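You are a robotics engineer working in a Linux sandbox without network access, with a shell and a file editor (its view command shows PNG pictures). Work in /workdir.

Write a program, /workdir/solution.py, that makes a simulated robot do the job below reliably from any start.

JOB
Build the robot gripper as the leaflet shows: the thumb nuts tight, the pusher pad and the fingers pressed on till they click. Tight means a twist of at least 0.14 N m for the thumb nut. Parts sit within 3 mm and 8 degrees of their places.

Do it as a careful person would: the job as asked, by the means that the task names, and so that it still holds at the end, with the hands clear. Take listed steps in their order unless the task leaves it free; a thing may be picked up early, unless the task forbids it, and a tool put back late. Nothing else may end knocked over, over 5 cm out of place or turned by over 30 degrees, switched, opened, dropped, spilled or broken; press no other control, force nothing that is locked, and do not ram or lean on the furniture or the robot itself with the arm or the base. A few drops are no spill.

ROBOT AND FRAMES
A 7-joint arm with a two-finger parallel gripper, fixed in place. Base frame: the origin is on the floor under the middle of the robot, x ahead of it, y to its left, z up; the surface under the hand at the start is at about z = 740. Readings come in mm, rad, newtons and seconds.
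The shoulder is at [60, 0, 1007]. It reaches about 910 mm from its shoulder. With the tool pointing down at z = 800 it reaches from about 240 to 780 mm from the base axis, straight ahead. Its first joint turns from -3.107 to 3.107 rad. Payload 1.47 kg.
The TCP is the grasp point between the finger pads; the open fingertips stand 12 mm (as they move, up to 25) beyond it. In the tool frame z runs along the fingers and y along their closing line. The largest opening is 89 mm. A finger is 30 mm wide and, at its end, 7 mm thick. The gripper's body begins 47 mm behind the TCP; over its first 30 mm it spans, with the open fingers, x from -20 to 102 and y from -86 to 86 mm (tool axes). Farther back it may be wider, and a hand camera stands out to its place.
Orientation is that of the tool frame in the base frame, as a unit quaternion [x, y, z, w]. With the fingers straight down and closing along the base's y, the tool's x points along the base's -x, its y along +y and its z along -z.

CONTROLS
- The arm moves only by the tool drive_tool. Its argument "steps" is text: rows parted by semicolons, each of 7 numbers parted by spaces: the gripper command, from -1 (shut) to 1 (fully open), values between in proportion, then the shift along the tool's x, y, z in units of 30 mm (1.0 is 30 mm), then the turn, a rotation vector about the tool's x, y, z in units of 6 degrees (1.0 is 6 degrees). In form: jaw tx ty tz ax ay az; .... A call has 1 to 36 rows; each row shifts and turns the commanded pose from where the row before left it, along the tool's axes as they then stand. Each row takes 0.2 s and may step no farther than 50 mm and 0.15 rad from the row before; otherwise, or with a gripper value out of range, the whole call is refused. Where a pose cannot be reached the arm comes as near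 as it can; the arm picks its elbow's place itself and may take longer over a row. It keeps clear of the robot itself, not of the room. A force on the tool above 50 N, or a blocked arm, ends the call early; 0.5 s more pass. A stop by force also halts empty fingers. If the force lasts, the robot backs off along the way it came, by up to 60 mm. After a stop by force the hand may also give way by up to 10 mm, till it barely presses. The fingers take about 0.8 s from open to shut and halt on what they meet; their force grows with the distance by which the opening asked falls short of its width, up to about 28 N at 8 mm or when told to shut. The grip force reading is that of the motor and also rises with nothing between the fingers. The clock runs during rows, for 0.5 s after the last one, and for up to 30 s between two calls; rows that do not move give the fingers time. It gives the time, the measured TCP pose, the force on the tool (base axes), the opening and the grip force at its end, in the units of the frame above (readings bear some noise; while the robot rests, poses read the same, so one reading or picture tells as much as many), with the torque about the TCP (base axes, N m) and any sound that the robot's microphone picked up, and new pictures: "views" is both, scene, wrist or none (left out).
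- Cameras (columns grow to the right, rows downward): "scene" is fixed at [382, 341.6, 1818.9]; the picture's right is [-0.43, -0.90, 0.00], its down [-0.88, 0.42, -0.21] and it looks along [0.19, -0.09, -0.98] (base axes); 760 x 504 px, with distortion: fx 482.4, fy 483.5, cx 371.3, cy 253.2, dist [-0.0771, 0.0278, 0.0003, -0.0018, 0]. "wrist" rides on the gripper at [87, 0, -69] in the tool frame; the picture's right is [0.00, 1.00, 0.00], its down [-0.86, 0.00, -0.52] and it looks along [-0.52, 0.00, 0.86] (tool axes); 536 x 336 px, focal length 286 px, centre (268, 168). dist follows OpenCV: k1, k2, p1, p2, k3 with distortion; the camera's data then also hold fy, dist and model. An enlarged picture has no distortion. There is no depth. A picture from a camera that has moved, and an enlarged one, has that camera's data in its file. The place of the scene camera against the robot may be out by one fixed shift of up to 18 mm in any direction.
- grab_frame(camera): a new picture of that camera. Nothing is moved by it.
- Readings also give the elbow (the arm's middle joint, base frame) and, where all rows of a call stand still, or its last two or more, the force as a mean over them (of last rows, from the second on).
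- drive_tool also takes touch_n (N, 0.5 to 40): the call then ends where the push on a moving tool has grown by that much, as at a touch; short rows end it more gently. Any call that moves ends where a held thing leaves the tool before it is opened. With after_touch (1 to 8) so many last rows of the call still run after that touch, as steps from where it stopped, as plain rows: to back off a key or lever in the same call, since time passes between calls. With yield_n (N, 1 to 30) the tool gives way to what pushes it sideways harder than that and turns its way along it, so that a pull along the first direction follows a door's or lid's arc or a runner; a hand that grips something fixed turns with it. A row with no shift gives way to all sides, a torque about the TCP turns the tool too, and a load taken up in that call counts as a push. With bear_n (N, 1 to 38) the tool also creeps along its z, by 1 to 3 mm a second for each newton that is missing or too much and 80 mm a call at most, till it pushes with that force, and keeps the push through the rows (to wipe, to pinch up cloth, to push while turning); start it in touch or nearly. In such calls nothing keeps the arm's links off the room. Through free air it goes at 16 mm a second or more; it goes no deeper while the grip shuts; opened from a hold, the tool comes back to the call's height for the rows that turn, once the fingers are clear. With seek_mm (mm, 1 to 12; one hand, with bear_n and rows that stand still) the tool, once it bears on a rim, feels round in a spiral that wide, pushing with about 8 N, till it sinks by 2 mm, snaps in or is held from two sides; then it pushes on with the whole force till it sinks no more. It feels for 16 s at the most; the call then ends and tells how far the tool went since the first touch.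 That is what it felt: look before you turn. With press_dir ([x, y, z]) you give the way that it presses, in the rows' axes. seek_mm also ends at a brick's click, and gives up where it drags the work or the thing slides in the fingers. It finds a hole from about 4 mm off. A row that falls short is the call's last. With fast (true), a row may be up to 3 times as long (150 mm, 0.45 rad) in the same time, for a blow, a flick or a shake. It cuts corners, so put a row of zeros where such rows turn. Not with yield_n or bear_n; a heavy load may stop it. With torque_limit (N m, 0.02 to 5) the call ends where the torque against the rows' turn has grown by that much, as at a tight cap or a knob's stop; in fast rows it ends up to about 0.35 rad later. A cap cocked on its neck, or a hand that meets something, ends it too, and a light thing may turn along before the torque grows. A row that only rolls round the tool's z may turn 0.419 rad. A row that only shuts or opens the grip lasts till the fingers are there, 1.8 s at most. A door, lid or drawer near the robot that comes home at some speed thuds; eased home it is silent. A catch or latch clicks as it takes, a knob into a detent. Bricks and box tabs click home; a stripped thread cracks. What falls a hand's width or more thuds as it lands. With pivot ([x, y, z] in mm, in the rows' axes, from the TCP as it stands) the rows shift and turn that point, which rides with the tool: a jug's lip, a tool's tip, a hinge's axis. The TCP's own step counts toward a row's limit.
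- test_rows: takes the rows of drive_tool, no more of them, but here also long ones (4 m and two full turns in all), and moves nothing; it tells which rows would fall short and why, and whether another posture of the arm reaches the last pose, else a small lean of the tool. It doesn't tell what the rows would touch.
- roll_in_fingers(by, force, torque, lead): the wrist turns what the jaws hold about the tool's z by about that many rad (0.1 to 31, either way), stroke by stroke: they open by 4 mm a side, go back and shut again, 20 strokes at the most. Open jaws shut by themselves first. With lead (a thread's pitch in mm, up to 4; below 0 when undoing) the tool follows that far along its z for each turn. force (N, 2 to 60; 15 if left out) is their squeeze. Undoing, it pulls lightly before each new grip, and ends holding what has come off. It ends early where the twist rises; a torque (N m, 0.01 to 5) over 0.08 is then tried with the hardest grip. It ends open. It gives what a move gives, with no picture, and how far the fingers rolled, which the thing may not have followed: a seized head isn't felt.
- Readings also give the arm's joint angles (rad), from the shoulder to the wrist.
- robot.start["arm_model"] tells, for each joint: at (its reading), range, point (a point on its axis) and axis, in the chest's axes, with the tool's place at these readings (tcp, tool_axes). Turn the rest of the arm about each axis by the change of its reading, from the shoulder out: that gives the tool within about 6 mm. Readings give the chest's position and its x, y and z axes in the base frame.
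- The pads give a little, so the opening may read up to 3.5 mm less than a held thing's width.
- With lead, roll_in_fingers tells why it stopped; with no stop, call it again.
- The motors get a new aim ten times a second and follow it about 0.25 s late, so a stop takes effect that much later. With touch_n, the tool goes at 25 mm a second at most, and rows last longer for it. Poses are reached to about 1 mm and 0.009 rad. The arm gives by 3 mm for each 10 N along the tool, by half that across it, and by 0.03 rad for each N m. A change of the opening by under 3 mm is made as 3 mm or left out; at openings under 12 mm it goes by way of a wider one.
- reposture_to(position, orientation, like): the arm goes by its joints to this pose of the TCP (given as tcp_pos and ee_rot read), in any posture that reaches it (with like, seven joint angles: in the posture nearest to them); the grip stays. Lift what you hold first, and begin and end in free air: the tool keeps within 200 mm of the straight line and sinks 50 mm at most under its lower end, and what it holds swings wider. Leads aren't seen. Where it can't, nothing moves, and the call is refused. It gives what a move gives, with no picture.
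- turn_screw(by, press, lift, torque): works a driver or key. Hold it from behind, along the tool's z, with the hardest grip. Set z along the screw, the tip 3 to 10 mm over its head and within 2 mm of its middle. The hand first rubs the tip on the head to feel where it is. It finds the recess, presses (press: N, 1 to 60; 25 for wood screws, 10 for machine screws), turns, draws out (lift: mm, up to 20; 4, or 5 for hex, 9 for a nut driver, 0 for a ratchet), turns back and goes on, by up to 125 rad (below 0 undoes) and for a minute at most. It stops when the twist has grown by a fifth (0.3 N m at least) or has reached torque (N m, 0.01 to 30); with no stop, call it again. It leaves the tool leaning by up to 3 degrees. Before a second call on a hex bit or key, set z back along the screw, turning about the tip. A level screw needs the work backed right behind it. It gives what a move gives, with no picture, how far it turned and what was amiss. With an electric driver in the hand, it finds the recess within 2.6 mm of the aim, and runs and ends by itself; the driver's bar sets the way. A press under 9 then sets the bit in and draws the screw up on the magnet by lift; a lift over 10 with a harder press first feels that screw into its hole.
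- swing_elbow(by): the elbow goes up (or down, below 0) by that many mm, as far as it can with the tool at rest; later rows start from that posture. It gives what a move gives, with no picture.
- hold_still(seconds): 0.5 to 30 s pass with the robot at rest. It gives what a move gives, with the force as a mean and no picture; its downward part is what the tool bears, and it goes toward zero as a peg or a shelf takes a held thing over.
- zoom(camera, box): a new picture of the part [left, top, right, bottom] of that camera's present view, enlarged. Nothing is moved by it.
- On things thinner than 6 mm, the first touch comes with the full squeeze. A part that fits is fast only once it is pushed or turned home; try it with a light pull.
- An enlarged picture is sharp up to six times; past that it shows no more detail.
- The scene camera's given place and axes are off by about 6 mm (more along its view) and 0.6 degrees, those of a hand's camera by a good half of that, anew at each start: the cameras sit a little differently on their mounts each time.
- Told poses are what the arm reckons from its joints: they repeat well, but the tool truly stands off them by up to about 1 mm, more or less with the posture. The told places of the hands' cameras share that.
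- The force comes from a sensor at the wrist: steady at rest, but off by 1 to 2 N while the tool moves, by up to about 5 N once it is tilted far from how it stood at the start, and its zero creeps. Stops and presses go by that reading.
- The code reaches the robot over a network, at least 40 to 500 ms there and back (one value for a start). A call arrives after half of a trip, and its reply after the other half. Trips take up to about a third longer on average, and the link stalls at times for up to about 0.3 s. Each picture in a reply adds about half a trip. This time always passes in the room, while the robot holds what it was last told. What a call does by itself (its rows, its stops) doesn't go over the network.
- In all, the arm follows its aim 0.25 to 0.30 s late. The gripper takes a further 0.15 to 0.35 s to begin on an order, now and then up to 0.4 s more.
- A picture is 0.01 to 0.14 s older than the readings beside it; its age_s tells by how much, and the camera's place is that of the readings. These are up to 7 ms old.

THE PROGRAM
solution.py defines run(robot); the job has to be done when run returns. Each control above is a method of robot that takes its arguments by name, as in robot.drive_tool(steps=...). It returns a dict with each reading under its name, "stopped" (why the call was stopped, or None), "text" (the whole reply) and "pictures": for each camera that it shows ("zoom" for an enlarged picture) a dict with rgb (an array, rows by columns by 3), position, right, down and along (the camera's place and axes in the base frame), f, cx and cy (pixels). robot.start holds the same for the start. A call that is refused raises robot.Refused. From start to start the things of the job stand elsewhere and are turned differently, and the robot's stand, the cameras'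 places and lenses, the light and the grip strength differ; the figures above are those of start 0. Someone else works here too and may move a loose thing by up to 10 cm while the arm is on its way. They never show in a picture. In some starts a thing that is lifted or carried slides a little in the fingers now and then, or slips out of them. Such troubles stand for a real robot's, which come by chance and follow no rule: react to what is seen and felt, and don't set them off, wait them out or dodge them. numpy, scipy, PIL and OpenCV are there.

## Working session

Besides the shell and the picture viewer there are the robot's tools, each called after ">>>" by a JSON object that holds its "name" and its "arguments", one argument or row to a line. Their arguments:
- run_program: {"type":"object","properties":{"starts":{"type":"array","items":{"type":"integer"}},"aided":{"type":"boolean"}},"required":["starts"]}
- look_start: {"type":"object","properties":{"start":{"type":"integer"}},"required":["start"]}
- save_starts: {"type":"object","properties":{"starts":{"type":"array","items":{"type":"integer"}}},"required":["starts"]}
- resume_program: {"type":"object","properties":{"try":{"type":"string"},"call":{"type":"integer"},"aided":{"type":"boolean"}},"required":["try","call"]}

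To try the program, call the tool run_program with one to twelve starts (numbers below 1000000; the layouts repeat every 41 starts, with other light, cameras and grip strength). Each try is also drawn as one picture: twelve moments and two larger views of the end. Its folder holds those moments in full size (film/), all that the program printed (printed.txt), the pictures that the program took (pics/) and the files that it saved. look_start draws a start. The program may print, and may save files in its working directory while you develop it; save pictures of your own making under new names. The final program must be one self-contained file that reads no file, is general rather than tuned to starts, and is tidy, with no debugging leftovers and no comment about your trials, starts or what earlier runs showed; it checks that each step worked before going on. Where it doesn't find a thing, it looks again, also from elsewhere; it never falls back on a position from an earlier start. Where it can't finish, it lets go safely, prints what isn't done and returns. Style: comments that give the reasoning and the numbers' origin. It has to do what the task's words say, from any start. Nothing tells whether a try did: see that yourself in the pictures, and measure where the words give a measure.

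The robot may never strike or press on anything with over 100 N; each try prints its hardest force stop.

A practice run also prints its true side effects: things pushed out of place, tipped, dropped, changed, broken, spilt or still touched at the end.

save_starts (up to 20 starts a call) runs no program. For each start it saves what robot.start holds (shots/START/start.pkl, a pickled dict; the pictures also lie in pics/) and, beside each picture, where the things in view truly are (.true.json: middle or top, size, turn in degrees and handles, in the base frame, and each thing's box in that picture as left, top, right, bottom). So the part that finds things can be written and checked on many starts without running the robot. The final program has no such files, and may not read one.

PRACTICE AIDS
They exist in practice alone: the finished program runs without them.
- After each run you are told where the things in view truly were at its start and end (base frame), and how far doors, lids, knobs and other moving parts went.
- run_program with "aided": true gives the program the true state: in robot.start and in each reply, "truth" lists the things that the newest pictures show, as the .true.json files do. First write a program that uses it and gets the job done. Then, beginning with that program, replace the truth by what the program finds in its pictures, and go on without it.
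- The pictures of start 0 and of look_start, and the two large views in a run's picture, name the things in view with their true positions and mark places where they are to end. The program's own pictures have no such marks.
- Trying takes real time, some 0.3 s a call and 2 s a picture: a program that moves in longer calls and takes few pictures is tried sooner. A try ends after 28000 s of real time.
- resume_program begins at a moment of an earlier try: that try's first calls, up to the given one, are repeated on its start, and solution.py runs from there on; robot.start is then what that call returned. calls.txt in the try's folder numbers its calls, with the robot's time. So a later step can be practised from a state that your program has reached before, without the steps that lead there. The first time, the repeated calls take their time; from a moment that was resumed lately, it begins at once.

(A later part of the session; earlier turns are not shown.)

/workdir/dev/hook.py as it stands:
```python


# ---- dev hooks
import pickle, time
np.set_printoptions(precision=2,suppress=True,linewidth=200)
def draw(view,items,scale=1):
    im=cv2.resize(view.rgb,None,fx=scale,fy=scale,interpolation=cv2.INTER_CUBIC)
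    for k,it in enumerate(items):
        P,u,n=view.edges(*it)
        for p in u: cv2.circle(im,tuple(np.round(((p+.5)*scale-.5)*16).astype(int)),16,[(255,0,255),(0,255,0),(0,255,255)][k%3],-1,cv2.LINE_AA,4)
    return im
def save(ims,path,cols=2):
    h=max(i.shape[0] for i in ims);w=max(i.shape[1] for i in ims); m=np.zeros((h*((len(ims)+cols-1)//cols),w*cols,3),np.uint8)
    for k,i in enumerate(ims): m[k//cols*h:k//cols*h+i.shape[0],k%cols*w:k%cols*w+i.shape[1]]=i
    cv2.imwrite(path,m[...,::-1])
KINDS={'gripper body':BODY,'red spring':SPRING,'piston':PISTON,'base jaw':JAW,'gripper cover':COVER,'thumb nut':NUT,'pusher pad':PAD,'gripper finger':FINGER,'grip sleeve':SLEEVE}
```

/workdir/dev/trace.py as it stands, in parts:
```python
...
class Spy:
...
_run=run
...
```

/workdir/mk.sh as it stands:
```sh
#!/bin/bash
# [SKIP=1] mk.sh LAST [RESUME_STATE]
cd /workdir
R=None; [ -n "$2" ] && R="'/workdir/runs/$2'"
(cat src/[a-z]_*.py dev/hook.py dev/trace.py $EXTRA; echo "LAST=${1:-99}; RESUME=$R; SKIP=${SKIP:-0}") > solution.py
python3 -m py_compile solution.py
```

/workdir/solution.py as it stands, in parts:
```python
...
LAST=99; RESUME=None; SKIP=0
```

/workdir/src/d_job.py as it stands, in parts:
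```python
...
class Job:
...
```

```bash
cd /workdir; ls runs/054_start{85,89,101}/retry*; cat > dev/auto.py <<'E'

# ---- practice only: pick the saved state that suits this resume, and do that one step
def run(robot):
    global RESUME, LAST
    files=['054_start85/retry181','054_start89/retry088','054_start101/retry037']
    sts={f:pickle.load(open(f'/workdir/runs/{f}.pkl','rb')) for f in files}
    f=min(files,key=lambda f:norm(sts[f]['arm']['aim'][:3,3]-robot.start['tcp_pos']))
    RESUME=f'/workdir/runs/{f}.pkl'; LAST=sts[f]['i']
    _att=Job.attempt; first=[1]
    def att(job,s,again):
        if first: first.pop(); job.tiles,job.leads=[],{}; again=1
        _att(job,s,again)
    Job.attempt=att
    SPY[0]=Spy(robot); _run(SPY[0])
E
EXTRA="dev/auto.py" ./mk.sh
```

```text
runs/054_start101/retry037.pkl
runs/054_start101/retry148.pkl
runs/054_start101/retry254.pkl
runs/054_start85/retry037.pkl
runs/054_start85/retry081.pkl
runs/054_start85/retry138.pkl
runs/054_start85/retry181.pkl
runs/054_start89/retry037.pkl
runs/054_start89/retry088.pkl
```

>>> {"name": "resume_program", "arguments": {
  "try": "054_start89",
  "call": 88
}}

```text
start 89: the program ran to its end; ended at 615 s after 193 calls; force stops 0; side effects: none; picture: runs/055_start89/film.png
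truly, at the start (base frame, mm): gripper body middle [511.0, -30.0, 780.0], turned -5.0 degrees; red spring middle [670.0, 187.0, 777.0], turned -100.0 degrees; piston middle [591.0, 201.0, 796.0], turned -100.0 degrees; base jaw middle [519.0, 396.0, 779.0], turned -100.0 degrees; grip sleeve middle [573.0, -247.0, 770.0], turned -102.0 degrees; base jaw middle [504.0, 312.0, 779.0], turned -100.0 degrees; grip sleeve middle [555.0, -330.0, 770.0], turned -102.0 degrees; base jaw middle [490.0, 229.0, 779.0], turned -100.0 degrees; grip sleeve middle [538.0, -413.0, 770.0], turned -102.0 degrees; gripper cover middle [645.0, 333.0, 770.0], turned -100.0 degrees; gripper finger middle [495.0, -230.0, 778.0], turned -102.0 degrees; thumb nut middle [651.0, -264.0, 767.0], turned -102.0 degrees; gripper finger middle [477.0, -313.0, 778.0], turned -102.0 degrees; thumb nut middle [634.0, -347.0, 767.0], turned -102.0 degrees; gripper finger middle [459.0, -397.0, 778.0], turned -102.0 degrees; thumb nut middle [616.0, -430.0, 767.0], turned -102.0 degrees
truly, at the end (base frame, mm): gripper body middle [511.0, -30.0, 780.0], turned -5.0 degrees; piston middle [510.0, -30.0, 802.0], turned 52.0 degrees; base jaw middle [519.0, 396.0, 779.0], turned -100.0 degrees; grip sleeve middle [573.0, -247.0, 770.0], turned -102.0 degrees; base jaw middle [504.0, 312.0, 779.0], turned -100.0 degrees; grip sleeve middle [555.0, -330.0, 770.0], turned -102.0 degrees; base jaw middle [490.0, 229.0, 779.0], turned -100.0 degrees; grip sleeve middle [538.0, -413.0, 770.0], turned -102.0 degrees; gripper cover middle [645.0, 333.0, 770.0], turned -100.0 degrees; gripper finger middle [495.0, -230.0, 778.0], turned -102.0 degrees; thumb nut middle [651.0, -264.0, 767.0], turned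 -102.0 degrees; gripper finger middle [477.0, -313.0, 778.0], turned -102.0 degrees; thumb nut middle [634.0, -347.0, 767.0], turned -102.0 degrees; gripper finger middle [459.0, -397.0, 778.0], turned -102.0 degrees; thumb nut middle [616.0, -430.0, 767.0], turned -102.0 degrees; pusher pad middle [554.0, 258.0, 768.0], turned -100.0 degrees
#128 Setback: the fingers didn't get the fallen piston.
#168 Setback: the fallen piston is too close to something.
#227 Setback: a fallen piston had to be stood up.
#280 The gripper is built.
```

>>> {"name": "resume_program", "arguments": {
  "try": "054_start101",
  "call": 37
}}

```text
start 101: the program ran to its end; ended at 938 s after 472 calls; force stops 0; side effects: none; picture: runs/056_start101/film.png
truly, at the start (base frame, mm): gripper body middle [509.0, 92.0, 780.0], turned -2.0 degrees; red spring middle [685.0, 325.0, 777.0], turned -84.0 degrees; piston middle [605.0, 316.0, 796.0], turned -84.0 degrees; base jaw middle [482.0, 484.0, 779.0], turned -84.0 degrees; grip sleeve middle [508.0, -98.0, 770.0], turned -95.0 degrees; base jaw middle [491.0, 400.0, 779.0], turned -84.0 degrees; grip sleeve middle [501.0, -183.0, 770.0], turned -95.0 degrees; base jaw middle [500.0, 315.0, 779.0], turned -84.0 degrees; grip sleeve middle [494.0, -267.0, 770.0], turned -95.0 degrees; gripper cover middle [620.0, 459.0, 770.0], turned -84.0 degrees; gripper finger middle [429.0, -91.0, 778.0], turned -95.0 degrees; thumb nut middle [588.0, -105.0, 767.0], turned -95.0 degrees; gripper finger middle [421.0, -176.0, 778.0], turned -95.0 degrees; thumb nut middle [581.0, -190.0, 767.0], turned -95.0 degrees; gripper finger middle [414.0, -260.0, 778.0], turned -95.0 degrees; thumb nut middle [573.0,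 -274.0, 767.0], turned -95.0 degrees
truly, at the end (base frame, mm): 
#153 Setback: the fallen spring is too close to something.
#218 Setback: a fallen spring had to be stood up.
#255 Setback: the spring slipped out of the fingers.
#289 Setback: the fingers didn't get the fallen spring.
#333 Setback: the fallen spring is too close to something.
#388 Setback: a fallen spring had to be stood up.
#453 Setback: a fallen spring had to be stood up.
#508 The gripper is built.
```

>>> {"name": "resume_program", "arguments": {
  "try": "054_start85",
  "call": 181
}}

```text
start 85: the program ran to its end; ended at 636 s after 112 calls; force stops 0; side effects: none; picture: runs/057_start85/film.png
truly, at the start (base frame, mm): gripper body middle [487.0, 59.0, 780.0], turned -135.0 degrees; red spring middle [647.0, 324.0, 777.0], turned -72.0 degrees; piston middle [570.0, 300.0, 796.0], turned -72.0 degrees; base jaw middle [416.0, 440.0, 779.0], turned -72.0 degrees; grip sleeve middle [542.0, -173.0, 770.0], turned -99.0 degrees; base jaw middle [441.0, 359.0, 779.0], turned -72.0 degrees; grip sleeve middle [529.0, -257.0, 770.0], turned -99.0 degrees; base jaw middle [467.0, 278.0, 779.0], turned -72.0 degrees; grip sleeve middle [517.0, -341.0, 770.0], turned -99.0 degrees; gripper cover middle [557.0, 442.0, 770.0], turned -72.0 degrees; gripper finger middle [463.0, -161.0, 778.0], turned -99.0 degrees; thumb nut middle [621.0, -184.0, 767.0], turned -99.0 degrees; gripper finger middle [450.0, -245.0, 778.0], turned -99.0 degrees; thumb nut middle [608.0, -269.0, 767.0], turned -99.0 degrees; gripper finger middle [438.0, -329.0, 778.0], turned -99.0 degrees; thumb nut middle [596.0, -353.0, 767.0], turned -99.0 degrees
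truly, at the end (base frame, mm): gripper body middle [487.0, 59.0, 780.0], turned -135.0 degrees; piston middle [487.0, 59.0, 802.0], turned 18.0 degrees; base jaw middle [416.0, 440.0, 779.0], turned -72.0 degrees; grip sleeve middle [542.0, -173.0, 770.0], turned -99.0 degrees; base jaw middle [441.0, 359.0, 779.0], turned -72.0 degrees; grip sleeve middle [529.0, -257.0, 770.0], turned -99.0 degrees; base jaw middle [467.0, 278.0, 779.0], turned -72.0 degrees; grip sleeve middle [517.0, -341.0, 770.0], turned -99.0 degrees; gripper cover middle [557.0, 442.0, 770.0], turned -72.0 degrees; gripper finger middle [463.0, -161.0, 778.0], turned -99.0 degrees; thumb nut middle [621.0, -184.0, 767.0], turned -99.0 degrees; gripper finger middle [450.0, -245.0, 778.0], turned -99.0 degrees; thumb nut middle [608.0, -269.0, 767.0], turned -99.0 degrees; gripper finger middle [438.0, -329.0, 778.0], turned -99.0 degrees; thumb nut middle [596.0, -353.0, 767.0], turned -99.0 degrees; pusher pad middle [510.0, 333.0, 768.0], turned -72.0 degrees
#235 Setback: a fallen piston had to be stood up.
#292 The gripper is built.
```

```bash
cd /workdir && ls src && rm -rf src_v057 && cp -r src src_v057 && cat src/[a-z]_*.py > solution.py && python3 -m py_compile solution.py && wc solution.py && md5sum solution.py dev/final_v1.py && (python3 -m pyflakes solution.py 2>&1 | head -20); grep -n "open(\|pickle\|truth\|start [0-9]\|TODO\|debug" solution.py | head
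```

```text
a_geometry.py
b_vision.py
c_arm.py
d_job.py
 1522 10194 76812 solution.py
c5f42931fc564627a1b23b07dddd5ec5  solution.py
585397a867d97958478ec88ae0d005eb  dev/final_v1.py
python3.13: No module named pyflakes
```

```bash
cd /workdir && cat src/a_geometry.py src/c_arm.py
```

```text
"""Builds the robot gripper in the leaflet's order: spring, piston, three jaws, cover, three thumb nuts,
pusher pad, three fingers, three sleeves.

Everything is found with the hand camera, by laying edge models of the parts on its pictures. The camera is
first calibrated on the gripper's body. Each part is then taken, measured in the fingers, lowered on to its
seat by touch, pressed or turned home, and looked at there. Whatever goes wrong raises a Setback, and the
step is begun again from new pictures.

Poses are 4 x 4 matrices; lengths are in mm, angles in degrees, forces in N.
"""

import itertools
import re
from collections import namedtuple
from contextlib import suppress
from dataclasses import dataclass, replace
from functools import cached_property

import cv2
import numpy as np
from numpy.linalg import inv, norm
from scipy.spatial.transform import Rotation


class Setback(Exception):
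    """Something didn't work out; the step can be begun again."""


class DeadEnd(Exception):
    """The job can't go on."""


# ------------------------------------------------------------------ geometry

def pose(p=(0, 0, 0), yaw=0.0, pitch=0.0, roll=0.0):
    T = np.eye(4)
    T[:3, :3] = Rotation.from_euler("ZYX", [yaw, pitch, roll], degrees=True).as_matrix()
    T[:3, 3] = p
    return T


def nudge(v):
    """Pose from a shift v[:3] and a rotation vector v[3:]."""
    T = np.eye(4)
    T[:3, :3] = Rotation.from_rotvec(np.array(v[3:6], float), degrees=True).as_matrix()
    T[:3, 3] = v[:3]
    return T


def twist(T):
    """The inverse of nudge."""
    return np.r_[T[:3, 3], Rotation.from_matrix(T[:3, :3]).as_rotvec(degrees=True)]


def apply(T, points):
    return np.asarray(points, float) @ T[:3, :3].T + T[:3, 3]


def raised(T, height):
    return pose((0, 0, height)) @ T


def wrap(angle):
    return (angle + 180) % 360 - 180


def yaw_of(T):
    return np.degrees(np.arctan2(-T[0, 1], T[1, 1]))


def apart(A, B):
    """Level distance between two poses."""
    return norm(A[:2, 3] - B[:2, 3])


def grid(*axes):
    """All combinations of the values given for each axis, one to a row."""
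    return np.array(list(itertools.product(*map(np.atleast_1d, axes))), float)


def span(reach, step):
    """Values from -reach to reach."""
    return np.arange(-round(reach / step), round(reach / step) + 1) * step


def around(r, z):
    """Twelve points on a level circle."""
    return tuple((r * np.cos(a), r * np.sin(a), z) for a in np.arange(12) * np.pi / 6)


def bounds(points):
    return points.min(0), points.max(0)


# -------------------------------------------------------------------- shapes

# A box from low to high, or with a bore (0 too) the cylinder within it; into leads to its frame.
Solid = namedtuple("Solid", "into low high bore outlined")


class Shape:
    """A thing as the camera sees it: points 2 to 3 mm apart along its edges, and solids that can hide them."""

    def __init__(self):
        self.points, self.tangents, self.solids = np.zeros((0, 3)), np.zeros((0, 3)), []

    def edge(self, points, tangents):
        self.points = np.vstack([self.points, points])
        self.tangents = np.vstack([self.tangents, tangents])

    def ring(self, r, z, x=0.0, arc=(0, 360)):
        n = int((16 + 2 * r) * (arc[1] - arc[0]) / 360)
        a = np.radians(arc[0] + (np.arange(n) + 0.5) / n * (arc[1] - arc[0]))
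        self.edge(np.c_[x + r * np.cos(a), r * np.sin(a), np.full(n, z)], np.c_[-np.sin(a), np.cos(a), 0 * a])

    def line(self, a, b):
        a, d = np.array(a, float), np.subtract(b, a)
        n = max(3, int(norm(d) / 2))
        self.edge(a + np.outer(np.arange(1, n + 1) / (n + 1), d), np.tile(d / norm(d), (n, 1)))

    def oblong(self, x0, x1, half, z):
        corners = [(x0, -half, z), (x1, -half, z), (x1, half, z), (x0, half, z)]
        for i in range(4):
            self.line(corners[i - 1], corners[i])

    def cylinder(self, r, z0, z1, x=0.0, bore=0.0, outline=True):
        self.solids.append(Solid(pose((-x, 0, 0)), np.array([-r, -r, z0]), np.array([r, r, z1]), bore, outline))

    def block(self, x0, x1, y0, y1, z0, z1):
        self.solids.append(Solid(pose(), np.array([x0, y0, z0]), np.array([x1, y1, z1]), None, False))

    def include(self, other, T):
        """Adds another shape that lies at T."""
        self.edge(apply(T, other.points), other.tangents @ T[:3, :3].T)
        self.solids += [solid._replace(into=solid.into @ inv(T)) for solid in other.solids]
        return self

    def outline(self, eye):
        """The edge points that eye can see and their tangents, with the cylinders' flanks as seen from there."""
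        points, tangents = [self.points], [self.tangents]
        for into, low, high, *_ in (solid for solid in self.solids if solid.outlined):
            r, (x, y, _) = high[0], apply(into, eye)
            zs = np.linspace(low[2], high[2], int(np.clip((high[2] - low[2]) / 2, 3, 12)) + 2)[1:-1]
            for a in np.arctan2(y, x) + np.array([-1, 1]) * np.arccos(r / max(r, np.hypot(x, y))):
                points.append(apply(inv(into), grid(r * np.cos(a), r * np.sin(a), zs)))
                tangents.append(np.tile(into[2, :3], (len(zs), 1)))
        points, tangents = np.vstack(points), np.vstack(tangents)
        visible = ~self.hides(points, eye, -0.25)       # shrunk, so that a solid doesn't hide its own edges
        return points[visible], tangents[visible]

    def hides(self, points, eye, grow):
        """Which points have one of the solids, grown by that much, between them and the eye."""
        hidden = np.zeros(len(points), bool)
        for into, low, high, bore, _ in self.solids:
            start = apply(into, points)
            ray = apply(into, eye) - start
            ray[np.abs(ray) < 1e-9] = 1e-9
            t0, t1 = (low - grow - start) / ray, (high + grow - start) / ray
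            enter, leave = np.minimum(t0, t1).max(1), np.maximum(t0, t1).min(1)
            if bore is not None:
                a, b = (ray[:, :2] ** 2).sum(1), (start[:, :2] * ray[:, :2]).sum(1)
                root = np.sqrt(np.maximum(b * b - a * ((start[:, :2] ** 2).sum(1) - (high[0] + grow) ** 2), 0))
                enter, leave = np.maximum(enter, (-b - root) / a), np.minimum(leave, (-b + root) / a)
                widest = np.maximum(*(norm(start[:, :2] + t[:, None] * ray[:, :2], axis=1)
                                      for t in (np.maximum(enter, 0), leave)))
                leave[widest < bore - grow] = -1        # the ray stays within the bore
            hidden |= (leave > enter) & (leave > 0) & (enter < 1)
        return hidden


# The sizes below are the kit's, measured in enlarged pictures from several sides to about 0.2 mm.
# Each part's origin is the middle of its underside; its x points away from the gripper's axis.

def stud_shape():
    s = Shape()
    s.ring(2, 17)
    s.cylinder(2.95, 1, 16)
    return s


def body_shape():
    s, third = Shape(), Shape()
    s.ring(62, 64)
    s.cylinder(62, 0, 64, bore=23.2, outline=False)
    for y in (-12.3, 12.3):                          # a jaw's slot
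        third.line((21, y, 64), (56.3, y, 64))
    third.line((56.3, -12.3, 64), (56.3, 12.3, 64))
    third.ring(23.2, 64, arc=(36, 84))               # the bore's rim between two slots
    third.include(stud_shape(), pose((-45, 0, 64)))
    for yaw in (0, 120, 240):
        s.include(third, pose(yaw=yaw))
    return s


def spring_shape():
    s = Shape()
    s.ring(10.3, 32.3)
    s.ring(7.85, 32.3)
    s.ring(10.3, 1.5)
    s.cylinder(10.3, 1.5, 32.3)
    return s


def piston_shape():
    s = Shape()
    for r, z0, z1 in ((21.75, 1, 21.3), (15, 21.3, 37.6), (8, 37.6, 70.5)):
        s.ring(r, z0)
        s.ring(r, z1)
        s.cylinder(r, z0, z1)
    s.ring(6.5, 72)
    return s


def jaw_shape():
    s = Shape()
    s.oblong(-20, 19.7, 11.9, 0)
    s.oblong(-14, 19.7, 11.9, 15.6)
    s.line((-20, -11.9, 6), (-20, 11.9, 6))
    s.oblong(-9.8, 19.7, 6.95, 15.6)                 # the rib, by which it is held
    s.oblong(-9.8, 19.7, 6.95, 30)
    for side in (-1, 1):
        s.line((-20, side * 11.9, 6), (-14, side * 11.9, 15.6))      # the wedge, which faces the piston
        s.line((19.7, side * 11.9, 0), (19.7, side * 11.9, 15.6))
        for x in (-9.8, 19.7):
            s.line((x, side * 6.95, 15.6), (x, side * 6.95, 30))
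    s.block(-20, 19.7, -11.9, 11.9, 0, 6)
    s.block(-14, 19.7, -11.9, 11.9, 0, 15.6)
    s.block(-9.8, 19.7, -6.95, 6.95, 15, 30)
    for x in (-3, 13):                               # the pins that take a finger
        s.ring(1.5, 38, x)
        s.cylinder(2.5, 30, 37, x)
    return s


def cover_shape():
    s, third = Shape(), Shape()
    for r, z0, z1 in ((62, 0, 8), (17.85, 8, 20)):   # the plate, and the boss by which it is held
        s.ring(r, z0)
        s.ring(r, z1)
        s.cylinder(r, z0, z1, bore=8.6)
    s.ring(8.6, 20)
    third.oblong(25, 57, 7.7, 8)                     # for a jaw's rib
    third.ring(3.45, 8, x=-45)                       # for a stud
    for yaw in (0, 120, 240):
        s.include(third, pose(yaw=yaw))
    return s


def fitted_cover_shape():
    """The cover on the body. It is black on black there, but for its outer rim."""
    s = Shape()
    s.ring(62, 8)
    s.cylinder(62, 0, 8, outline=False)
    s.cylinder(17.85, 8, 20, outline=False)
    return s


def nut_shape():
    s = Shape()
    s.ring(9.7, 14)
    s.ring(3.5, 14)
    s.ring(9.7, 4)
    s.cylinder(9.7, 4, 14)
    s.ring(6.5, 0)
    s.ring(3.5, 0)
    s.cylinder(6.5, 0, 4.5)
    return s


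def pad_shape():
    s = Shape()
    s.ring(13, 0)
    s.ring(8.4, 0)
    s.ring(13, 14.5)
    s.ring(11.5, 16)
    s.cylinder(13, 0, 14.5)
    s.cylinder(11.5, 14, 16, outline=False)
    return s


def finger_shape():
    s = Shape()
    s.oblong(-14.9, 14.9, 7.9, 0)
    s.oblong(-14.9, 14.9, 7.9, 16.1)
    for x, y in grid((-14.9, 14.9), (-7.9, 7.9)):
        s.line((x, y, 0), (x, y, 16.1))
    s.block(-14.9, 14.9, -7.9, 7.9, 0, 16.1)
    s.cylinder(5, 16.1, 35.5, x=-7)                  # the post that takes a sleeve
    s.ring(5, 35.5, x=-7)
    s.ring(3.5, 37, x=-7)
    return s


def sleeve_shape():
    s = Shape()
    s.ring(9, 0.3)
    s.ring(9, 19.8)
    s.ring(5.25, 18.9)
    s.cylinder(9, 0.3, 19.8, bore=6.5)
    return s


def tip_reach(opening):
    """How far the robot's fingertips stand beyond the TCP. They swing on links, from the data sheet's 12 mm
    to its 25; the values between were measured by touching the bench."""
    return np.interp(opening, (20, 30, 40, 50, 70, 89), (24.9, 24.6, 23.8, 22.4, 18.5, 12.0))


def hand_shape(opening):
    """The robot's own fingers (30 mm wide, 7 mm thick at the end) as far as they get in the camera's way."""
    s, tip, y = Shape(), tip_reach(opening), opening / 2
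    for y0, y1, z in ((y, y + 7, tip), (y, y + 13, tip - 18), (y, y + 30, tip - 32)):
        s.block(-15, 15, y0, y1, -47, z)
        s.block(-15, 15, -y1, -y0, -47, z)
    return s


@dataclass(eq=False)
class Kind:
    name: str
    shape: Shape
    period: float       # the turn after which it looks the same; 0 for a round thing
    radius: float
    height: float
    spots: tuple        # points on its top at which its colour is read
    hue: tuple          # range of hue there, wide enough for a colour cast; None for grey, white and black
    width: float = 0    # between the pads
    tips: float = 0     # height on the part of the fingertips that hold it ...
    floor: float = 0    # ... and what no corner of them may go below: a shoulder of the part, or its host
    middle: float = 0   # x of the grip
    # How it can lie when it has fallen over, as (tilt, turn about its own z, period): on those faces
    # of its convex hull that have its centre of mass above them.
    rests: tuple = ()

    def box(self, T):
        """Points that enclose it at T."""
        return apply(T, [*around(self.radius, 0), *around(self.radius, self.height)])

    def look_alikes(self, T):
        """A jaw's or finger's top is nearly alike both ways round, and the body's three ways round
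        differ only by what is fitted: only the whole shape tells which."""
        if self is BODY:
            return [T @ pose(yaw=yaw) for yaw in (0, 120, 240)]
        return [T, T @ pose((2 * self.middle, 0, 0), 180)] if self in (JAW, FINGER) else [T]

    @cached_property
    def fallen(self):
        """The ways in which it can lie, each as a kind of its own whose x points to the part's top."""
        kinds = []
        for tilt, spin, period in self.rests:
            rest = pose(pitch=tilt) @ pose((0, 0, -self.height / 2), spin)
            low, high = bounds(apply(rest, self.shape.points))
            rest, (length, width, top) = raised(rest, -low[2]), high - low
            if tilt < 180:      # its underside comes 3 mm inside the fingers' rear edge: both reach the ground together
                spots, middle = apply(rest, grid((-2, 2), (-2, 2), (6, 9, 12))), low[0] + 12
            else:               # upside down it is so low that only the leaning fingers' front corners get round it
                spots, middle = self.spots, -8
            kinds.append(Kind(f"fallen {self.name}", Shape().include(self.shape, rest), period,
                              np.hypot(length, width) / 2, top, spots, self.hue, width, middle=middle))
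        return kinds


BODY = Kind("body", body_shape(), 120, 62, 81, around(59, 64), None)
STUD = Kind("stud", stud_shape(), 0, 3, 17, (), None)
SPRING = Kind("spring", spring_shape(), 0, 10.5, 34, around(9.1, 33), (-25, 12),
              width=20.6, tips=24, floor=20, rests=[(90, 0, 180)])
PISTON = Kind("piston", piston_shape(), 0, 22, 72, around(18.5, 21.3), (28, 70),
              width=16, tips=47, floor=42, rests=grid((90, 106), 0, 360))
JAW = Kind("jaw", jaw_shape(), 360, 23, 38, grid((-7, 5, 17), (-4.5, 4.5), 30), None,
           width=14, tips=18, floor=17.5, middle=5,
           rests=[(90, 0, 360), (113, 180, 360), *grid((90, 109), (90, 270), 360)])
COVER = Kind("cover", cover_shape(), 120, 62, 20, around(21, 8), None, width=35.7, tips=9.5, floor=9.2)
NUT = Kind("thumb nut", nut_shape(), 0, 10, 14, around(6.5, 14), (30, 70),
           width=19.8, tips=4, floor=2, rests=[(90, 0, 360), (180, 0, 0)])
PAD = Kind("pusher pad", pad_shape(), 0, 13, 16, around(7, 16), None,
           width=26, tips=4, floor=2, rests=[(90, 0, 360), (180, 0, 0)])
FINGER = Kind("finger", finger_shape(), 360, 17, 37, grid((3, 7, 11), (-4, 4), 16), (190, 250),
              width=15.8, tips=3.5, floor=2, rests=[*grid(90, (0, 90, 180, 270), 360), (131, 0, 360)])
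SLEEVE = Kind("sleeve", sleeve_shape(), 0, 9, 20, around(7.7, 20), (8, 32),
              width=18, tips=11, floor=9, rests=[(90, 0, 180)])


# ----------------------------------------------------------------------- arm

# From the robot's data sheet and its arm model: the wrist lies 247 mm behind the TCP, 76 mm off the tool's axis.
SHOULDER = np.array([60.0, 0.0, 1007.0])
WRIST_BACK, WRIST_ASIDE = 247.0, 76.0
FULLY_OPEN = 89.0


def hand(p, heading, lean=0.0):
    """Tool pose with the fingers down and the camera on the side of heading; lean swings the tips that way."""
    return pose(p, heading, -lean, 180)


def lifted(T, z):
    """The tool pose T drawn back along its fingers, or straight up if it leans far, till it is at least at z."""
    way = T[:3, 2] if T[2, 2] < -0.75 else np.array([0, 0, 1])
    return pose(way * max(z - T[2, 3], 0) / way[2]) @ T


def heading_of(T):
    return np.degrees(np.arctan2(T[0, 1], -T[1, 1]))


def bearing(T):
    """Direction of a pose from the shoulder. With this as its heading the last joint is in mid-range."""
    return np.degrees(np.arctan2(T[1, 3] - SHOULDER[1], T[0, 3] - SHOULDER[0]))


def wrist_turn(T):
    return wrap(heading_of(T) - bearing(T))


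def stretch(T):
    """Distance from the shoulder to the wrist."""
    d = T[:3, 3] - WRIST_BACK * T[:3, 2] - SHOULDER
    along = d @ T[:3, 2]
    return np.hypot(along, norm(d - along * T[:3, 2]) - WRIST_ASIDE)


def in_reach(T):
    """By its model the arm stretches to 649 mm and its last joint turns 175 degrees each way; both get a margin."""
    return stretch(T) < 634 and abs(wrist_turn(T)) < 166


class Arm:
    """Motion by absolute poses, and the camera that rides on the hand."""

    def __init__(self, robot):
        self.robot, self.reading = robot, robot.start
        self.jaw = 1.0
        self.aim = self.at              # the commanded pose, which isn't told and so has to be tracked
        self.load = None                # the kind of part in the fingers
        self.clicked = False
        self.correction = np.eye(4)     # from the camera's told pose to its true one
        self.picture = robot.start["pictures"]["wrist"]
        self.mounts = [inv(self.at) @ View(self.picture, self.correction).told]

    @property
    def at(self):
        T = np.eye(4)
        T[:3, :3] = Rotation.from_quat(self.reading["ee_rot"]).as_matrix()
        T[:3, 3] = self.reading["tcp_pos"]
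        return T

    @property
    def opening(self):
        return self.reading["gripper_width"]

    @property
    def mount(self):
        """Tool <- camera as told; the median over all pictures, as each reading is rounded."""
        first = self.mounts[0]
        return first @ nudge(np.median([twist(inv(first) @ M) for M in self.mounts], 0))

    def call(self, control, aim=None, **arguments):
        """Any control that moves, to aim if that is known. Listens for a click, notices when a held part is gone,
        and returns why the call stopped, if it did."""
        try:
            self.reading = control(**arguments)
        except self.robot.Refused as refusal:
            raise Setback(f"the robot refused a move ({refusal})") from refusal
        self.aim = self.at if aim is None or self.reading["stopped"] else aim
        self.clicked |= bool(re.search(r"heard:.*(snap|click)", self.reading["text"]))
        if self.load and not self.grips(self.load):
            kind, self.load = self.load, None
            raise Setback(f"the {kind.name} slipped out of the fingers")
        return self.reading["stopped"]

    def grips(self, kind):
        """The opening may read up to 3.5 mm less than the held width."""
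        return abs(self.opening - kind.width + 1) < 3.5

    def drive(self, poses, **options):
        """One row for each pose, in drive_tool's units and 36 to a call. Returns whether all of them were run."""
        for i in range(0, len(poses), 36):
            chunk = poses[i:i + 36]
            rows = [[self.jaw, *(twist(inv(A) @ B) / (30, 30, 30, 6, 6, 6))] for A, B in zip([self.aim, *chunk], chunk)]
            steps = "; ".join(" ".join(f"{v:.5f}" for v in row) for row in rows)
            if self.call(self.robot.drive_tool, chunk[-1], steps=steps, **options):
                return False
        if not options:
            # In free air the arm settles within 0.3 mm of its aim, so a lasting miss is an error of the tracking.
            # Only a large one is taken in full, lest the readings' noise come with it.
            miss = twist(inv(self.aim) @ self.at)
            self.aim = self.aim @ nudge(miss * (0.7 if norm(miss) < 3 else 1))
        return True

    def path(self, start, goal, step):
        """Poses along the straight line, at most step mm and 7.5 degrees apart (a row may turn by 8.6).
        The hand turns the way round that keeps the last joint in range."""
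        h0, h1 = (bearing(T) + wrist_turn(T) for T in (start, goal))
        level = pose(yaw=-h0) @ start
        tilt = twist(inv(level) @ pose(yaw=-h1) @ goal)[3:]
        shift = goal[:3, 3] - start[:3, 3]
        n = int(max(norm(shift) / step, (abs(h1 - h0) + norm(tilt)) / 7.5)) + 1
        poses = []
        for t in np.arange(1, n + 1) / n:
            T = pose(yaw=h0 + t * (h1 - h0)) @ level @ nudge(np.r_[0, 0, 0, t * tilt])
            T[:3, 3] = start[:3, 3] + t * shift
            poses.append(T)
        return poses

    def go(self, *goals, step=35.0, **options):
        """Through the goals. The arm follows 0.3 s late, so two still rows at the end let it settle."""
        poses = []
        for goal in goals:
            poses += self.path(poses[-1] if poses else self.aim, goal, step)
        return self.drive(poses + [poses[-1]] * 2, **options)

    def sink(self, goal, force, row):
        """Straight to the goal in rows of that length, or till the push has grown by force."""
        return self.drive(self.path(self.aim, goal, row) + [goal], touch_n=force)

    def rise(self, z):
        if self.aim[2, 3] < z - 1:
            self.go(lifted(self.aim, z))

    def set_opening(self, opening):
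        """Takes effect with the next move."""
        self.jaw = float(np.clip(2 * opening / FULLY_OPEN - 1, -1, 1))

    def grip(self, opening):
        self.set_opening(opening)
        self.drive([self.aim])

    def unwind(self, T):
        """To T with the elbow up and the forearm unrolled, where the joints have most room."""
        like = [np.radians(bearing(T)), 0.0, 0.0, 1.8, 0.0, 1.2, -np.radians(wrist_turn(T))]
        self.call(self.robot.reposture_to, position=T[:3, 3].tolist(), like=like,
                  orientation=Rotation.from_matrix(T[:3, :3]).as_quat().tolist())

    def photo(self, box):
        view = View(self.robot.zoom(camera="wrist", box=[float(v) for v in box])["pictures"]["zoom"], self.correction)
        self.mounts.append(inv(self.at) @ view.told)
        view.tool = view.told @ inv(self.mount)
        view.screens.append((hand_shape(self.load.width if self.load else self.opening), view.tool))
        return view

    def photo_of(self, points, margin):
        """A picture that the points fill with margin mm to spare; enlarged past six times it would be no sharper."""
        whole = View(self.picture, self.correction)
        seen = apply(inv(self.at @ self.mount @ self.correction), points)
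        uv, spare = whole.project(seen), margin * whole.f / seen[:, 2].mean()
        low, high = uv.min(0) - spare, uv.max(0) + spare
        size = whole.size * np.clip(((high - low) / whole.size).max(), 1 / 6, 1)
        corner = np.clip((low + high - size) / 2, 0, whole.size - size)
        return self.photo([*corner, *(corner + size)])
```

```bash
cd /workdir && cat src/b_vision.py
```

```text
# -------------------------------------------------------------------- vision

Match = namedtuple("Match", "points normals pixels weights")
Sighting = namedtuple("Sighting", "pose support")

# Support is the share of a shape's edges that a picture shows. Other things' edges and the wood's grain lend
# a wrong shape up to CHANCE. A right one is CLEAR even in shade or glare, and SURE in fair light.
CHANCE, LIKELY, CLEAR, SURE = 0.28, 0.4, 0.5, 0.65
QUARTER_TURN = np.array([[0.0, 1.0], [-1.0, 0.0]])


def best_of(sightings):
    return max(sightings, key=lambda s: s.support)


def lies(way, support, *rivals):
    """Whether a fallen part's support beats that of upright ones in its place. Upside down (and so round),
    a part shows nearly all the edges of an upright one as well, so there a tie within 0.15 counts."""
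    return support + 0.15 * (not way.period) > max(rivals)


def doubled(directions):
    """Unit vectors at twice the angle: equal for an edge from dark to light and from light to dark."""
    x, y = directions[..., 0], directions[..., 1]
    return np.stack([x * x - y * y, 2 * x * y], -1) / np.maximum(x * x + y * y, 1e-12)[..., None]


def edge_field(image, blur):
    """For each pixel the doubled direction of the colour gradient. Its length nears 1 on any edge that is
    steeper than 6 levels a pixel, well above the cameras' grain of 1 to 2."""
    gx, gy = (cv2.Sobel(image, cv2.CV_32F, *d, scale=1 / 8) for d in ((1, 0), (0, 1)))
    xx, yy, xy = (gx * gx).sum(2), (gy * gy).sum(2), (gx * gy).sum(2)
    field = np.dstack([xx - yy, 2 * xy]) / (xx + yy + 6.0 ** 2)[..., None]
    return cv2.GaussianBlur(field, (0, 0), blur)


def sample(image, pixels):
    pixels = pixels.astype(np.float32)
    return cv2.remap(image, pixels[..., 0], pixels[..., 1], cv2.INTER_LINEAR, borderMode=cv2.BORDER_REPLICATE)


def solve(matches, cameras, sigma, x, scale):
    """Robust least squares: the x for which cameras(x), a list of (view, camera <- thing), lay the matched
    points on their edges. sigma is the spread expected of x, where 0 holds a value fixed; points that stay
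    more than about scale pixels off count for little."""
    def residuals(x):
        return np.concatenate([((view.project(apply(T, m.points)) - m.pixels) * m.normals).sum(1)
                               for m, (view, T) in zip(matches, cameras(x))])

    x, sigma = np.array(x, float), np.array(sigma, float)
    free = np.flatnonzero(sigma)
    r = residuals(x)
    J = np.array([(residuals(x + 1e-3 * np.eye(len(x))[i]) - r) / 1e-3 for i in free]).T
    strength, step = np.concatenate([m.weights for m in matches]), np.zeros(len(free))
    for _ in range(6):
        w = strength / (1 + ((r + J @ step) / scale) ** 2) ** 2
        step = -np.linalg.solve(J.T @ (J * w[:, None]) + np.diag(sigma[free] ** -2),
                                J.T @ (w * r) + x[free] / sigma[free] ** 2)
    x[free] += step
    return x


class View:
    """One picture of the hand camera. Screens are (shape, pose) of what may stand in front of the thing sought."""

    def __init__(self, picture, correction):
        self.rgb, self.f = picture["rgb"], picture["f"]
        self.centre = np.array([picture["cx"], picture["cy"]]) - 0.5    # OpenCV counts from a pixel's middle
        self.size = np.array(self.rgb.shape[1::-1])
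        self.told = np.eye(4)
        self.told[:3, :3] = Rotation.from_matrix(
            np.column_stack([picture["right"], picture["down"], picture["along"]])).as_matrix()
        self.told[:3, 3] = picture["position"]
        self.camera = self.told @ correction
        self.tool, self.screens = None, []
        # The square root makes edges in the shade count like those in the light; 16 keeps the range at 256.
        self.image = cv2.GaussianBlur(16 * np.sqrt(self.rgb.astype(np.float32) + 8), (0, 0), 0.8)

    @cached_property
    def roughness(self):
        """Under 0.25 on a bare board or bench, near 1 on a thing's edge."""
        return norm(edge_field(self.image, 1.5), axis=2)

    def project(self, in_camera):
        return self.centre + self.f * in_camera[..., :2] / np.maximum(in_camera[..., 2:], 1.0)

    def pixels(self, points):
        return self.project(apply(inv(self.camera), points))

    def ground(self, pixels, z):
        """Where the pixels' rays meet the level z; flat rays are cut short."""
        rays = np.c_[(pixels - self.centre) / self.f, np.ones(len(pixels))] @ self.camera[:3, :3].T
        return self.camera[:3, 3] + rays * ((self.camera[2, 3] - z) / np.maximum(-rays[:, 2:], 0.55))

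    def scale(self, T):
        """Pixels per mm at T."""
        return self.f / max((inv(self.camera) @ T)[2, 3], 1.0)

    def sees(self, points, screens=()):
        uv = self.pixels(points)
        ok = (uv > 3).all(1) & (uv < self.size - 4).all(1)
        for shape, T in [*self.screens, *screens]:
            ok &= ~shape.hides(apply(inv(T), points), (inv(T) @ self.camera)[:3, 3], 0.5)
        return ok

    def edges(self, shape, T, screens=()):
        """The shape's visible edge points, their pixels and the edges' normals in the picture."""
        points, tangents = shape.outline((inv(T) @ self.camera)[:3, 3])
        ok = self.sees(apply(T, points), screens)
        points, tangents = points[ok], tangents[ok]
        uv = self.pixels(apply(T, points))
        normals = (self.pixels(apply(T, points + 0.01 * tangents)) - uv) @ QUARTER_TURN
        return points, uv, normals / np.maximum(norm(normals, axis=1), 1e-9)[:, None]

    def match(self, shape, T, reach, screens=()):
        """Looks across each edge of the shape, up to reach pixels, for a steep and near edge in the picture.
        A slope of 2 levels a pixel is grain and has no weight; one of 10 has the full weight."""
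        points, uv, normals = self.edges(shape, T, screens)
        if len(points) < 12:        # too little to tell six unknowns
            return None
        t = span(reach + 1.5, 0.5)
        across = uv[:, None] + t[:, None] * normals[:, None]
        profile = sum(sample(self.image, across + k * (normals @ QUARTER_TURN)[:, None]) for k in (-1.5, 0, 1.5)) / 3
        slope, t = norm(profile[:, 2:] - profile[:, :-2], axis=2), t[2:-2]
        before, here, after = slope[:, :-2], slope[:, 1:-1], slope[:, 2:]
        merit = ((here >= before) & (here > after)) * np.minimum(here, 25) * np.exp(-0.5 * (t / (0.6 * reach)) ** 2)
        best = np.arange(len(points)), merit.argmax(1)
        found = merit[best] > 0
        bend = np.minimum(before[best] - 2 * here[best] + after[best], -1e-6)
        offset = t[best[1]] + found * 0.25 * (before[best] - after[best]) / bend     # the top of a parabola
        return Match(points, normals, uv + offset[:, None] * normals, found * np.clip((here[best] - 2) / 8, 0, 1))

    def support(self, shape, T, screens=()):
        """The share of the shape's visible edges that the picture shows within 0.3 mm, the shapes' own error."""
        slack = max(0.8, 0.3 * self.scale(T))
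        m = self.match(shape, T, 2 * slack, screens)
        if m is None:
            return 0.0
        return float(np.mean(m.weights * (norm(self.pixels(apply(T, m.points)) - m.pixels, axis=1) < slack)))

    def fit(self, shape, T, sigma, reach=1.5, screens=(), axes=None):
        """Refines a pose that is right to about reach mm. sigma: see solve; in those axes, or the thing's own."""
        axes = T if axes is None else axes
        x, into, rest = np.zeros(6), inv(self.camera) @ axes, inv(axes) @ T
        for share in (1, 0.7, 0.5, 0.3, 0.2, 0.2):
            pixels = max(2.0, share * reach * self.scale(T))
            m = self.match(shape, axes @ nudge(x) @ rest, pixels, screens)
            if m is None:
                return Sighting(T, 0.0)
            x = solve([m], lambda x: [(self, into @ nudge(x) @ rest)], sigma, x, max(0.6, pixels / 3))
        T = axes @ nudge(x) @ rest
        return Sighting(T, self.support(shape, T, screens))

    def scan(self, shape, T, trials, step, screens=(), axes=None):
        """Of the trial nudges of T (step mm apart), the one that lays most of the shape on edges."""
        axes = T if axes is None else axes
        points, _, normals = self.edges(shape, T, screens)
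        if len(points) < 12:
            return T
        some = slice(None, None, 1 + len(points) // 200)
        points, normals = apply(inv(axes) @ T, points[some]), normals[some]
        field = edge_field(self.image, max(0.7, 0.5 * step * self.scale(T)))
        turned = Rotation.from_rotvec(trials[:, 3:], degrees=True).as_matrix() @ points.T
        uv = self.project(apply(inv(self.camera) @ axes, turned.transpose(0, 2, 1) + trials[:, None, :3]))
        return axes @ nudge(trials[(sample(field, uv) * doubled(normals)).sum((1, 2)).argmax()]) @ inv(axes) @ T

    def locate(self, kind, shape, T, reach, sigma, screens=()):
        """Finds a thing that is within reach mm of T and turned so far that its rim moves half as much."""
        if kind in SPRING.fallen:
            return self.red_patch(shape, T)
        step = max(0.5, reach / 8)
        turns = np.degrees(span(reach, 1.5 * step) / kind.radius) / 2 if kind.period else 0
        T = self.scan(shape, T, grid(span(reach, step), span(reach, step), 0, 0, 0, turns), step, screens)
        sigma = np.multiply(sigma, (1, 1, 1, 1, 1, bool(kind.period)))
        return self.fit(shape, T, sigma, 1.5 * step + sigma[2], screens)

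    def red_patch(self, shape, T):
        """A lying spring is all edges, and its shape fits on them anywhere. But no other part is red, so its
        outline is moved till it covers the red best. An overlap of a half, as crosswise, is no support."""
        def filled(pixels):
            return cv2.fillConvexPoly(np.zeros(self.rgb.shape[:2], np.uint8), cv2.convexHull(np.int32(pixels)), 1)

        def overlap(T):
            drawn = filled(self.pixels(apply(T, shape.points)))
            return (drawn & patch).sum() / (drawn | patch).sum()

        hue, saturation, _ = cv2.split(cv2.cvtColor(cv2.blur(self.rgb, (5, 5)) / np.float32(255), cv2.COLOR_RGB2HSV))
        red = np.uint8(((hue + 20) % 360 < 30) & (saturation > 0.4))        # the boards' hue is about 30
        red = cv2.morphologyEx(red, cv2.MORPH_CLOSE, np.ones((31, 31)))     # joins the coils, at 5 pixels a mm
        contours = cv2.findContours(red, cv2.RETR_EXTERNAL, cv2.CHAIN_APPROX_SIMPLE)[0]
        if not contours:
            return Sighting(T, 0.0)
        patch = filled(max(contours, key=cv2.contourArea))
        for step in (8, 4, 4, 2, 2, 1, 0.5):
            T = max((T @ pose((x, y, 0), 3 * turn) for x, y, turn in grid(*[span(step, step)] * 3)), key=overlap)
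        return Sighting(T, 2 * overlap(T) - 1)

    def colour_fits(self, kind, T):
        """Tells apart the round things of like size. The bounds on saturation leave room for a colour cast."""
        spots = apply(T, kind.spots)
        spots = spots[self.sees(spots)]
        if len(spots) < 3:
            return False
        rgb = np.median(sample(self.rgb, self.pixels(spots)[None])[0], 0).astype(np.float32)
        hue, saturation, value = cv2.cvtColor(rgb[None, None] / 255, cv2.COLOR_RGB2HSV)[0, 0]
        if kind.hue is None:
            return saturation < 0.33
        glare = value > 0.9 and saturation < 0.3     # a top that mirrors the lamp loses its colour
        return glare or saturation > 0.12 and (hue - kind.hue[0]) % 360 < kind.hue[1] - kind.hue[0]

    def clutter(self, kind, T, tool):
        """The share of the ground under the open fingers at tool that shows edges: a neighbour may stand there."""
        side = kind.width / 2 + np.arange(3, 18)
        spots = apply(tool, grid(span(17, 1), np.r_[-side, side], 24))
        spots[:, 2] = T[2, 3] + 5
        spots = spots[self.sees(spots, [(kind.shape, T)]) & (norm(spots[:, :2] - T[:2, 3], axis=1) > kind.radius + 3)]
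        if not len(spots):
            return 0.0
        return np.mean(sample(self.roughness, self.pixels(spots)[None]) > 0.25)

    def room(self, points):
        """How bare the ground about each point is, from 0 to 1. In a survey's picture 35 pixels are 25 mm."""
        bare = cv2.GaussianBlur(np.float32(self.roughness < 0.25), (0, 0), 35, borderType=cv2.BORDER_CONSTANT)
        return sample(bare, self.pixels(points)[None])[0]

    def changes(self, before, z):
        """Points on the level z where there are edges that an earlier picture from the same place lacks.
        In a survey's picture a part is 20 to 50 pixels across, and the view repeats to 3."""
        fresh = (self.roughness > 0.3) & (cv2.dilate(before.roughness, np.ones((7, 7), np.uint8)) < 0.25)
        density = cv2.GaussianBlur(fresh.astype(np.float32), (0, 0), 12)
        peaks = (density == cv2.dilate(density, np.ones((41, 41), np.uint8))) & (density > 0.03)
        return self.ground(np.argwhere(peaks)[:, ::-1], z)

    def search(self, kind, shape, z, most=4):
        """Sightings of a thing that stands on the level z, anywhere in the picture.

        The picture is redrawn as from straight above at the height of each of the shape's level rims;
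        there the rims look the same wherever the thing stands, so they can be found by correlation.
        The best dozen places are then checked for their colour and fitted."""
        cell = 1.25 if kind.radius < 40 else 2.0        # mm; half of the finest detail that is told apart
        ground, drop = self.ground(grid((0, 1), (0, 1)) * self.size, z), self.camera[2, 3] - z
        xs, ys = (np.arange(ground[:, i].min(), ground[:, i].max(), cell) for i in (0, 1))
        plane = np.dstack(np.meshgrid(xs, ys))
        points, tangents = shape.outline((0, 0, 1e4))
        rims = (np.abs(tangents[:, 2]) < 0.7) & (points[:, 2] > 6.5)     # lower ones are half hidden at a slant
        heights = np.round(points[:, 2] / 3)
        yaws = np.arange(0, kind.period, np.degrees(2.4 * cell / kind.radius)) if kind.period else [0.0]
        half = int(norm(points[rims, :2], axis=1).max() / cell) + 2
        image = cv2.GaussianBlur(self.image, (0, 0), max(0.3, 0.35 * cell * self.f / drop))
        scores = np.zeros((len(yaws), *plane.shape[:2]), np.float32)
        for height in np.unique(heights[rims]):
            layer = rims & (heights == height)
            uv = self.pixels(np.dstack([plane, np.full(plane.shape[:2], z + points[layer, 2].mean())]))
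            field = edge_field(sample(image, uv), 0.6) * ((uv > 2) & (uv < self.size - 3)).all(2)[..., None]
            channels = cv2.split(field.astype(np.float32))
            for score, yaw in zip(scores, yaws):
                turn = pose(yaw=yaw)
                column, row = np.round(apply(turn, points[layer])[:, :2] / cell + half).astype(int).T
                kernel = np.zeros((2 * half + 1, 2 * half + 1, 2), np.float32)
                np.add.at(kernel, (row, column), -doubled(apply(turn, tangents[layer])))
                for channel, weights in zip(channels, cv2.split(kernel)):
                    score += cv2.filter2D(channel, -1, weights, borderType=cv2.BORDER_CONSTANT) / rims.sum()
        best = scores.max(0)
        peaks = np.argwhere((best == cv2.dilate(best, np.ones((half, half), np.uint8))) & (best > 0.15))
        found = []
        for row, column in sorted(peaks, key=lambda p: -best[tuple(p)])[:12]:
            T = pose((*plane[row, column], z), yaws[scores[:, row, column].argmax()])
            if len(found) < most and self.colour_fits(kind, T):
                found.append(best_of(self.fit(shape, W, (2, 2, 0.5, 0, 0, 4 * bool(kind.period)), 2 * cell)
                                     for W in kind.look_alikes(T)))
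        return found

    def readings(self, kind, near, levels):
        """(way, pose, support) for the ways in which a fallen part may lie about near. A small shape fits on
        any corner of a larger one, so they are ranked by the length of edge that they explain beyond chance."""
        found = []
        for way, z in itertools.product(kind.fallen, levels):
            for T, _ in self.search(way, way.shape, z, 2):
                if apart(T, near) < kind.height / 2 + 25:       # near may be at either end of it
                    found.append((way, *best_of(self.locate(way, way.shape, T @ pose(yaw=yaw), 6, (3, 3, 1, 2, 2, 5))
                                                for yaw in np.arange(0, way.period or 90, 90))))
        return sorted(found, key=lambda r: (CHANCE - r[2]) * len(self.edges(r[0].shape, r[1])[0]))
```

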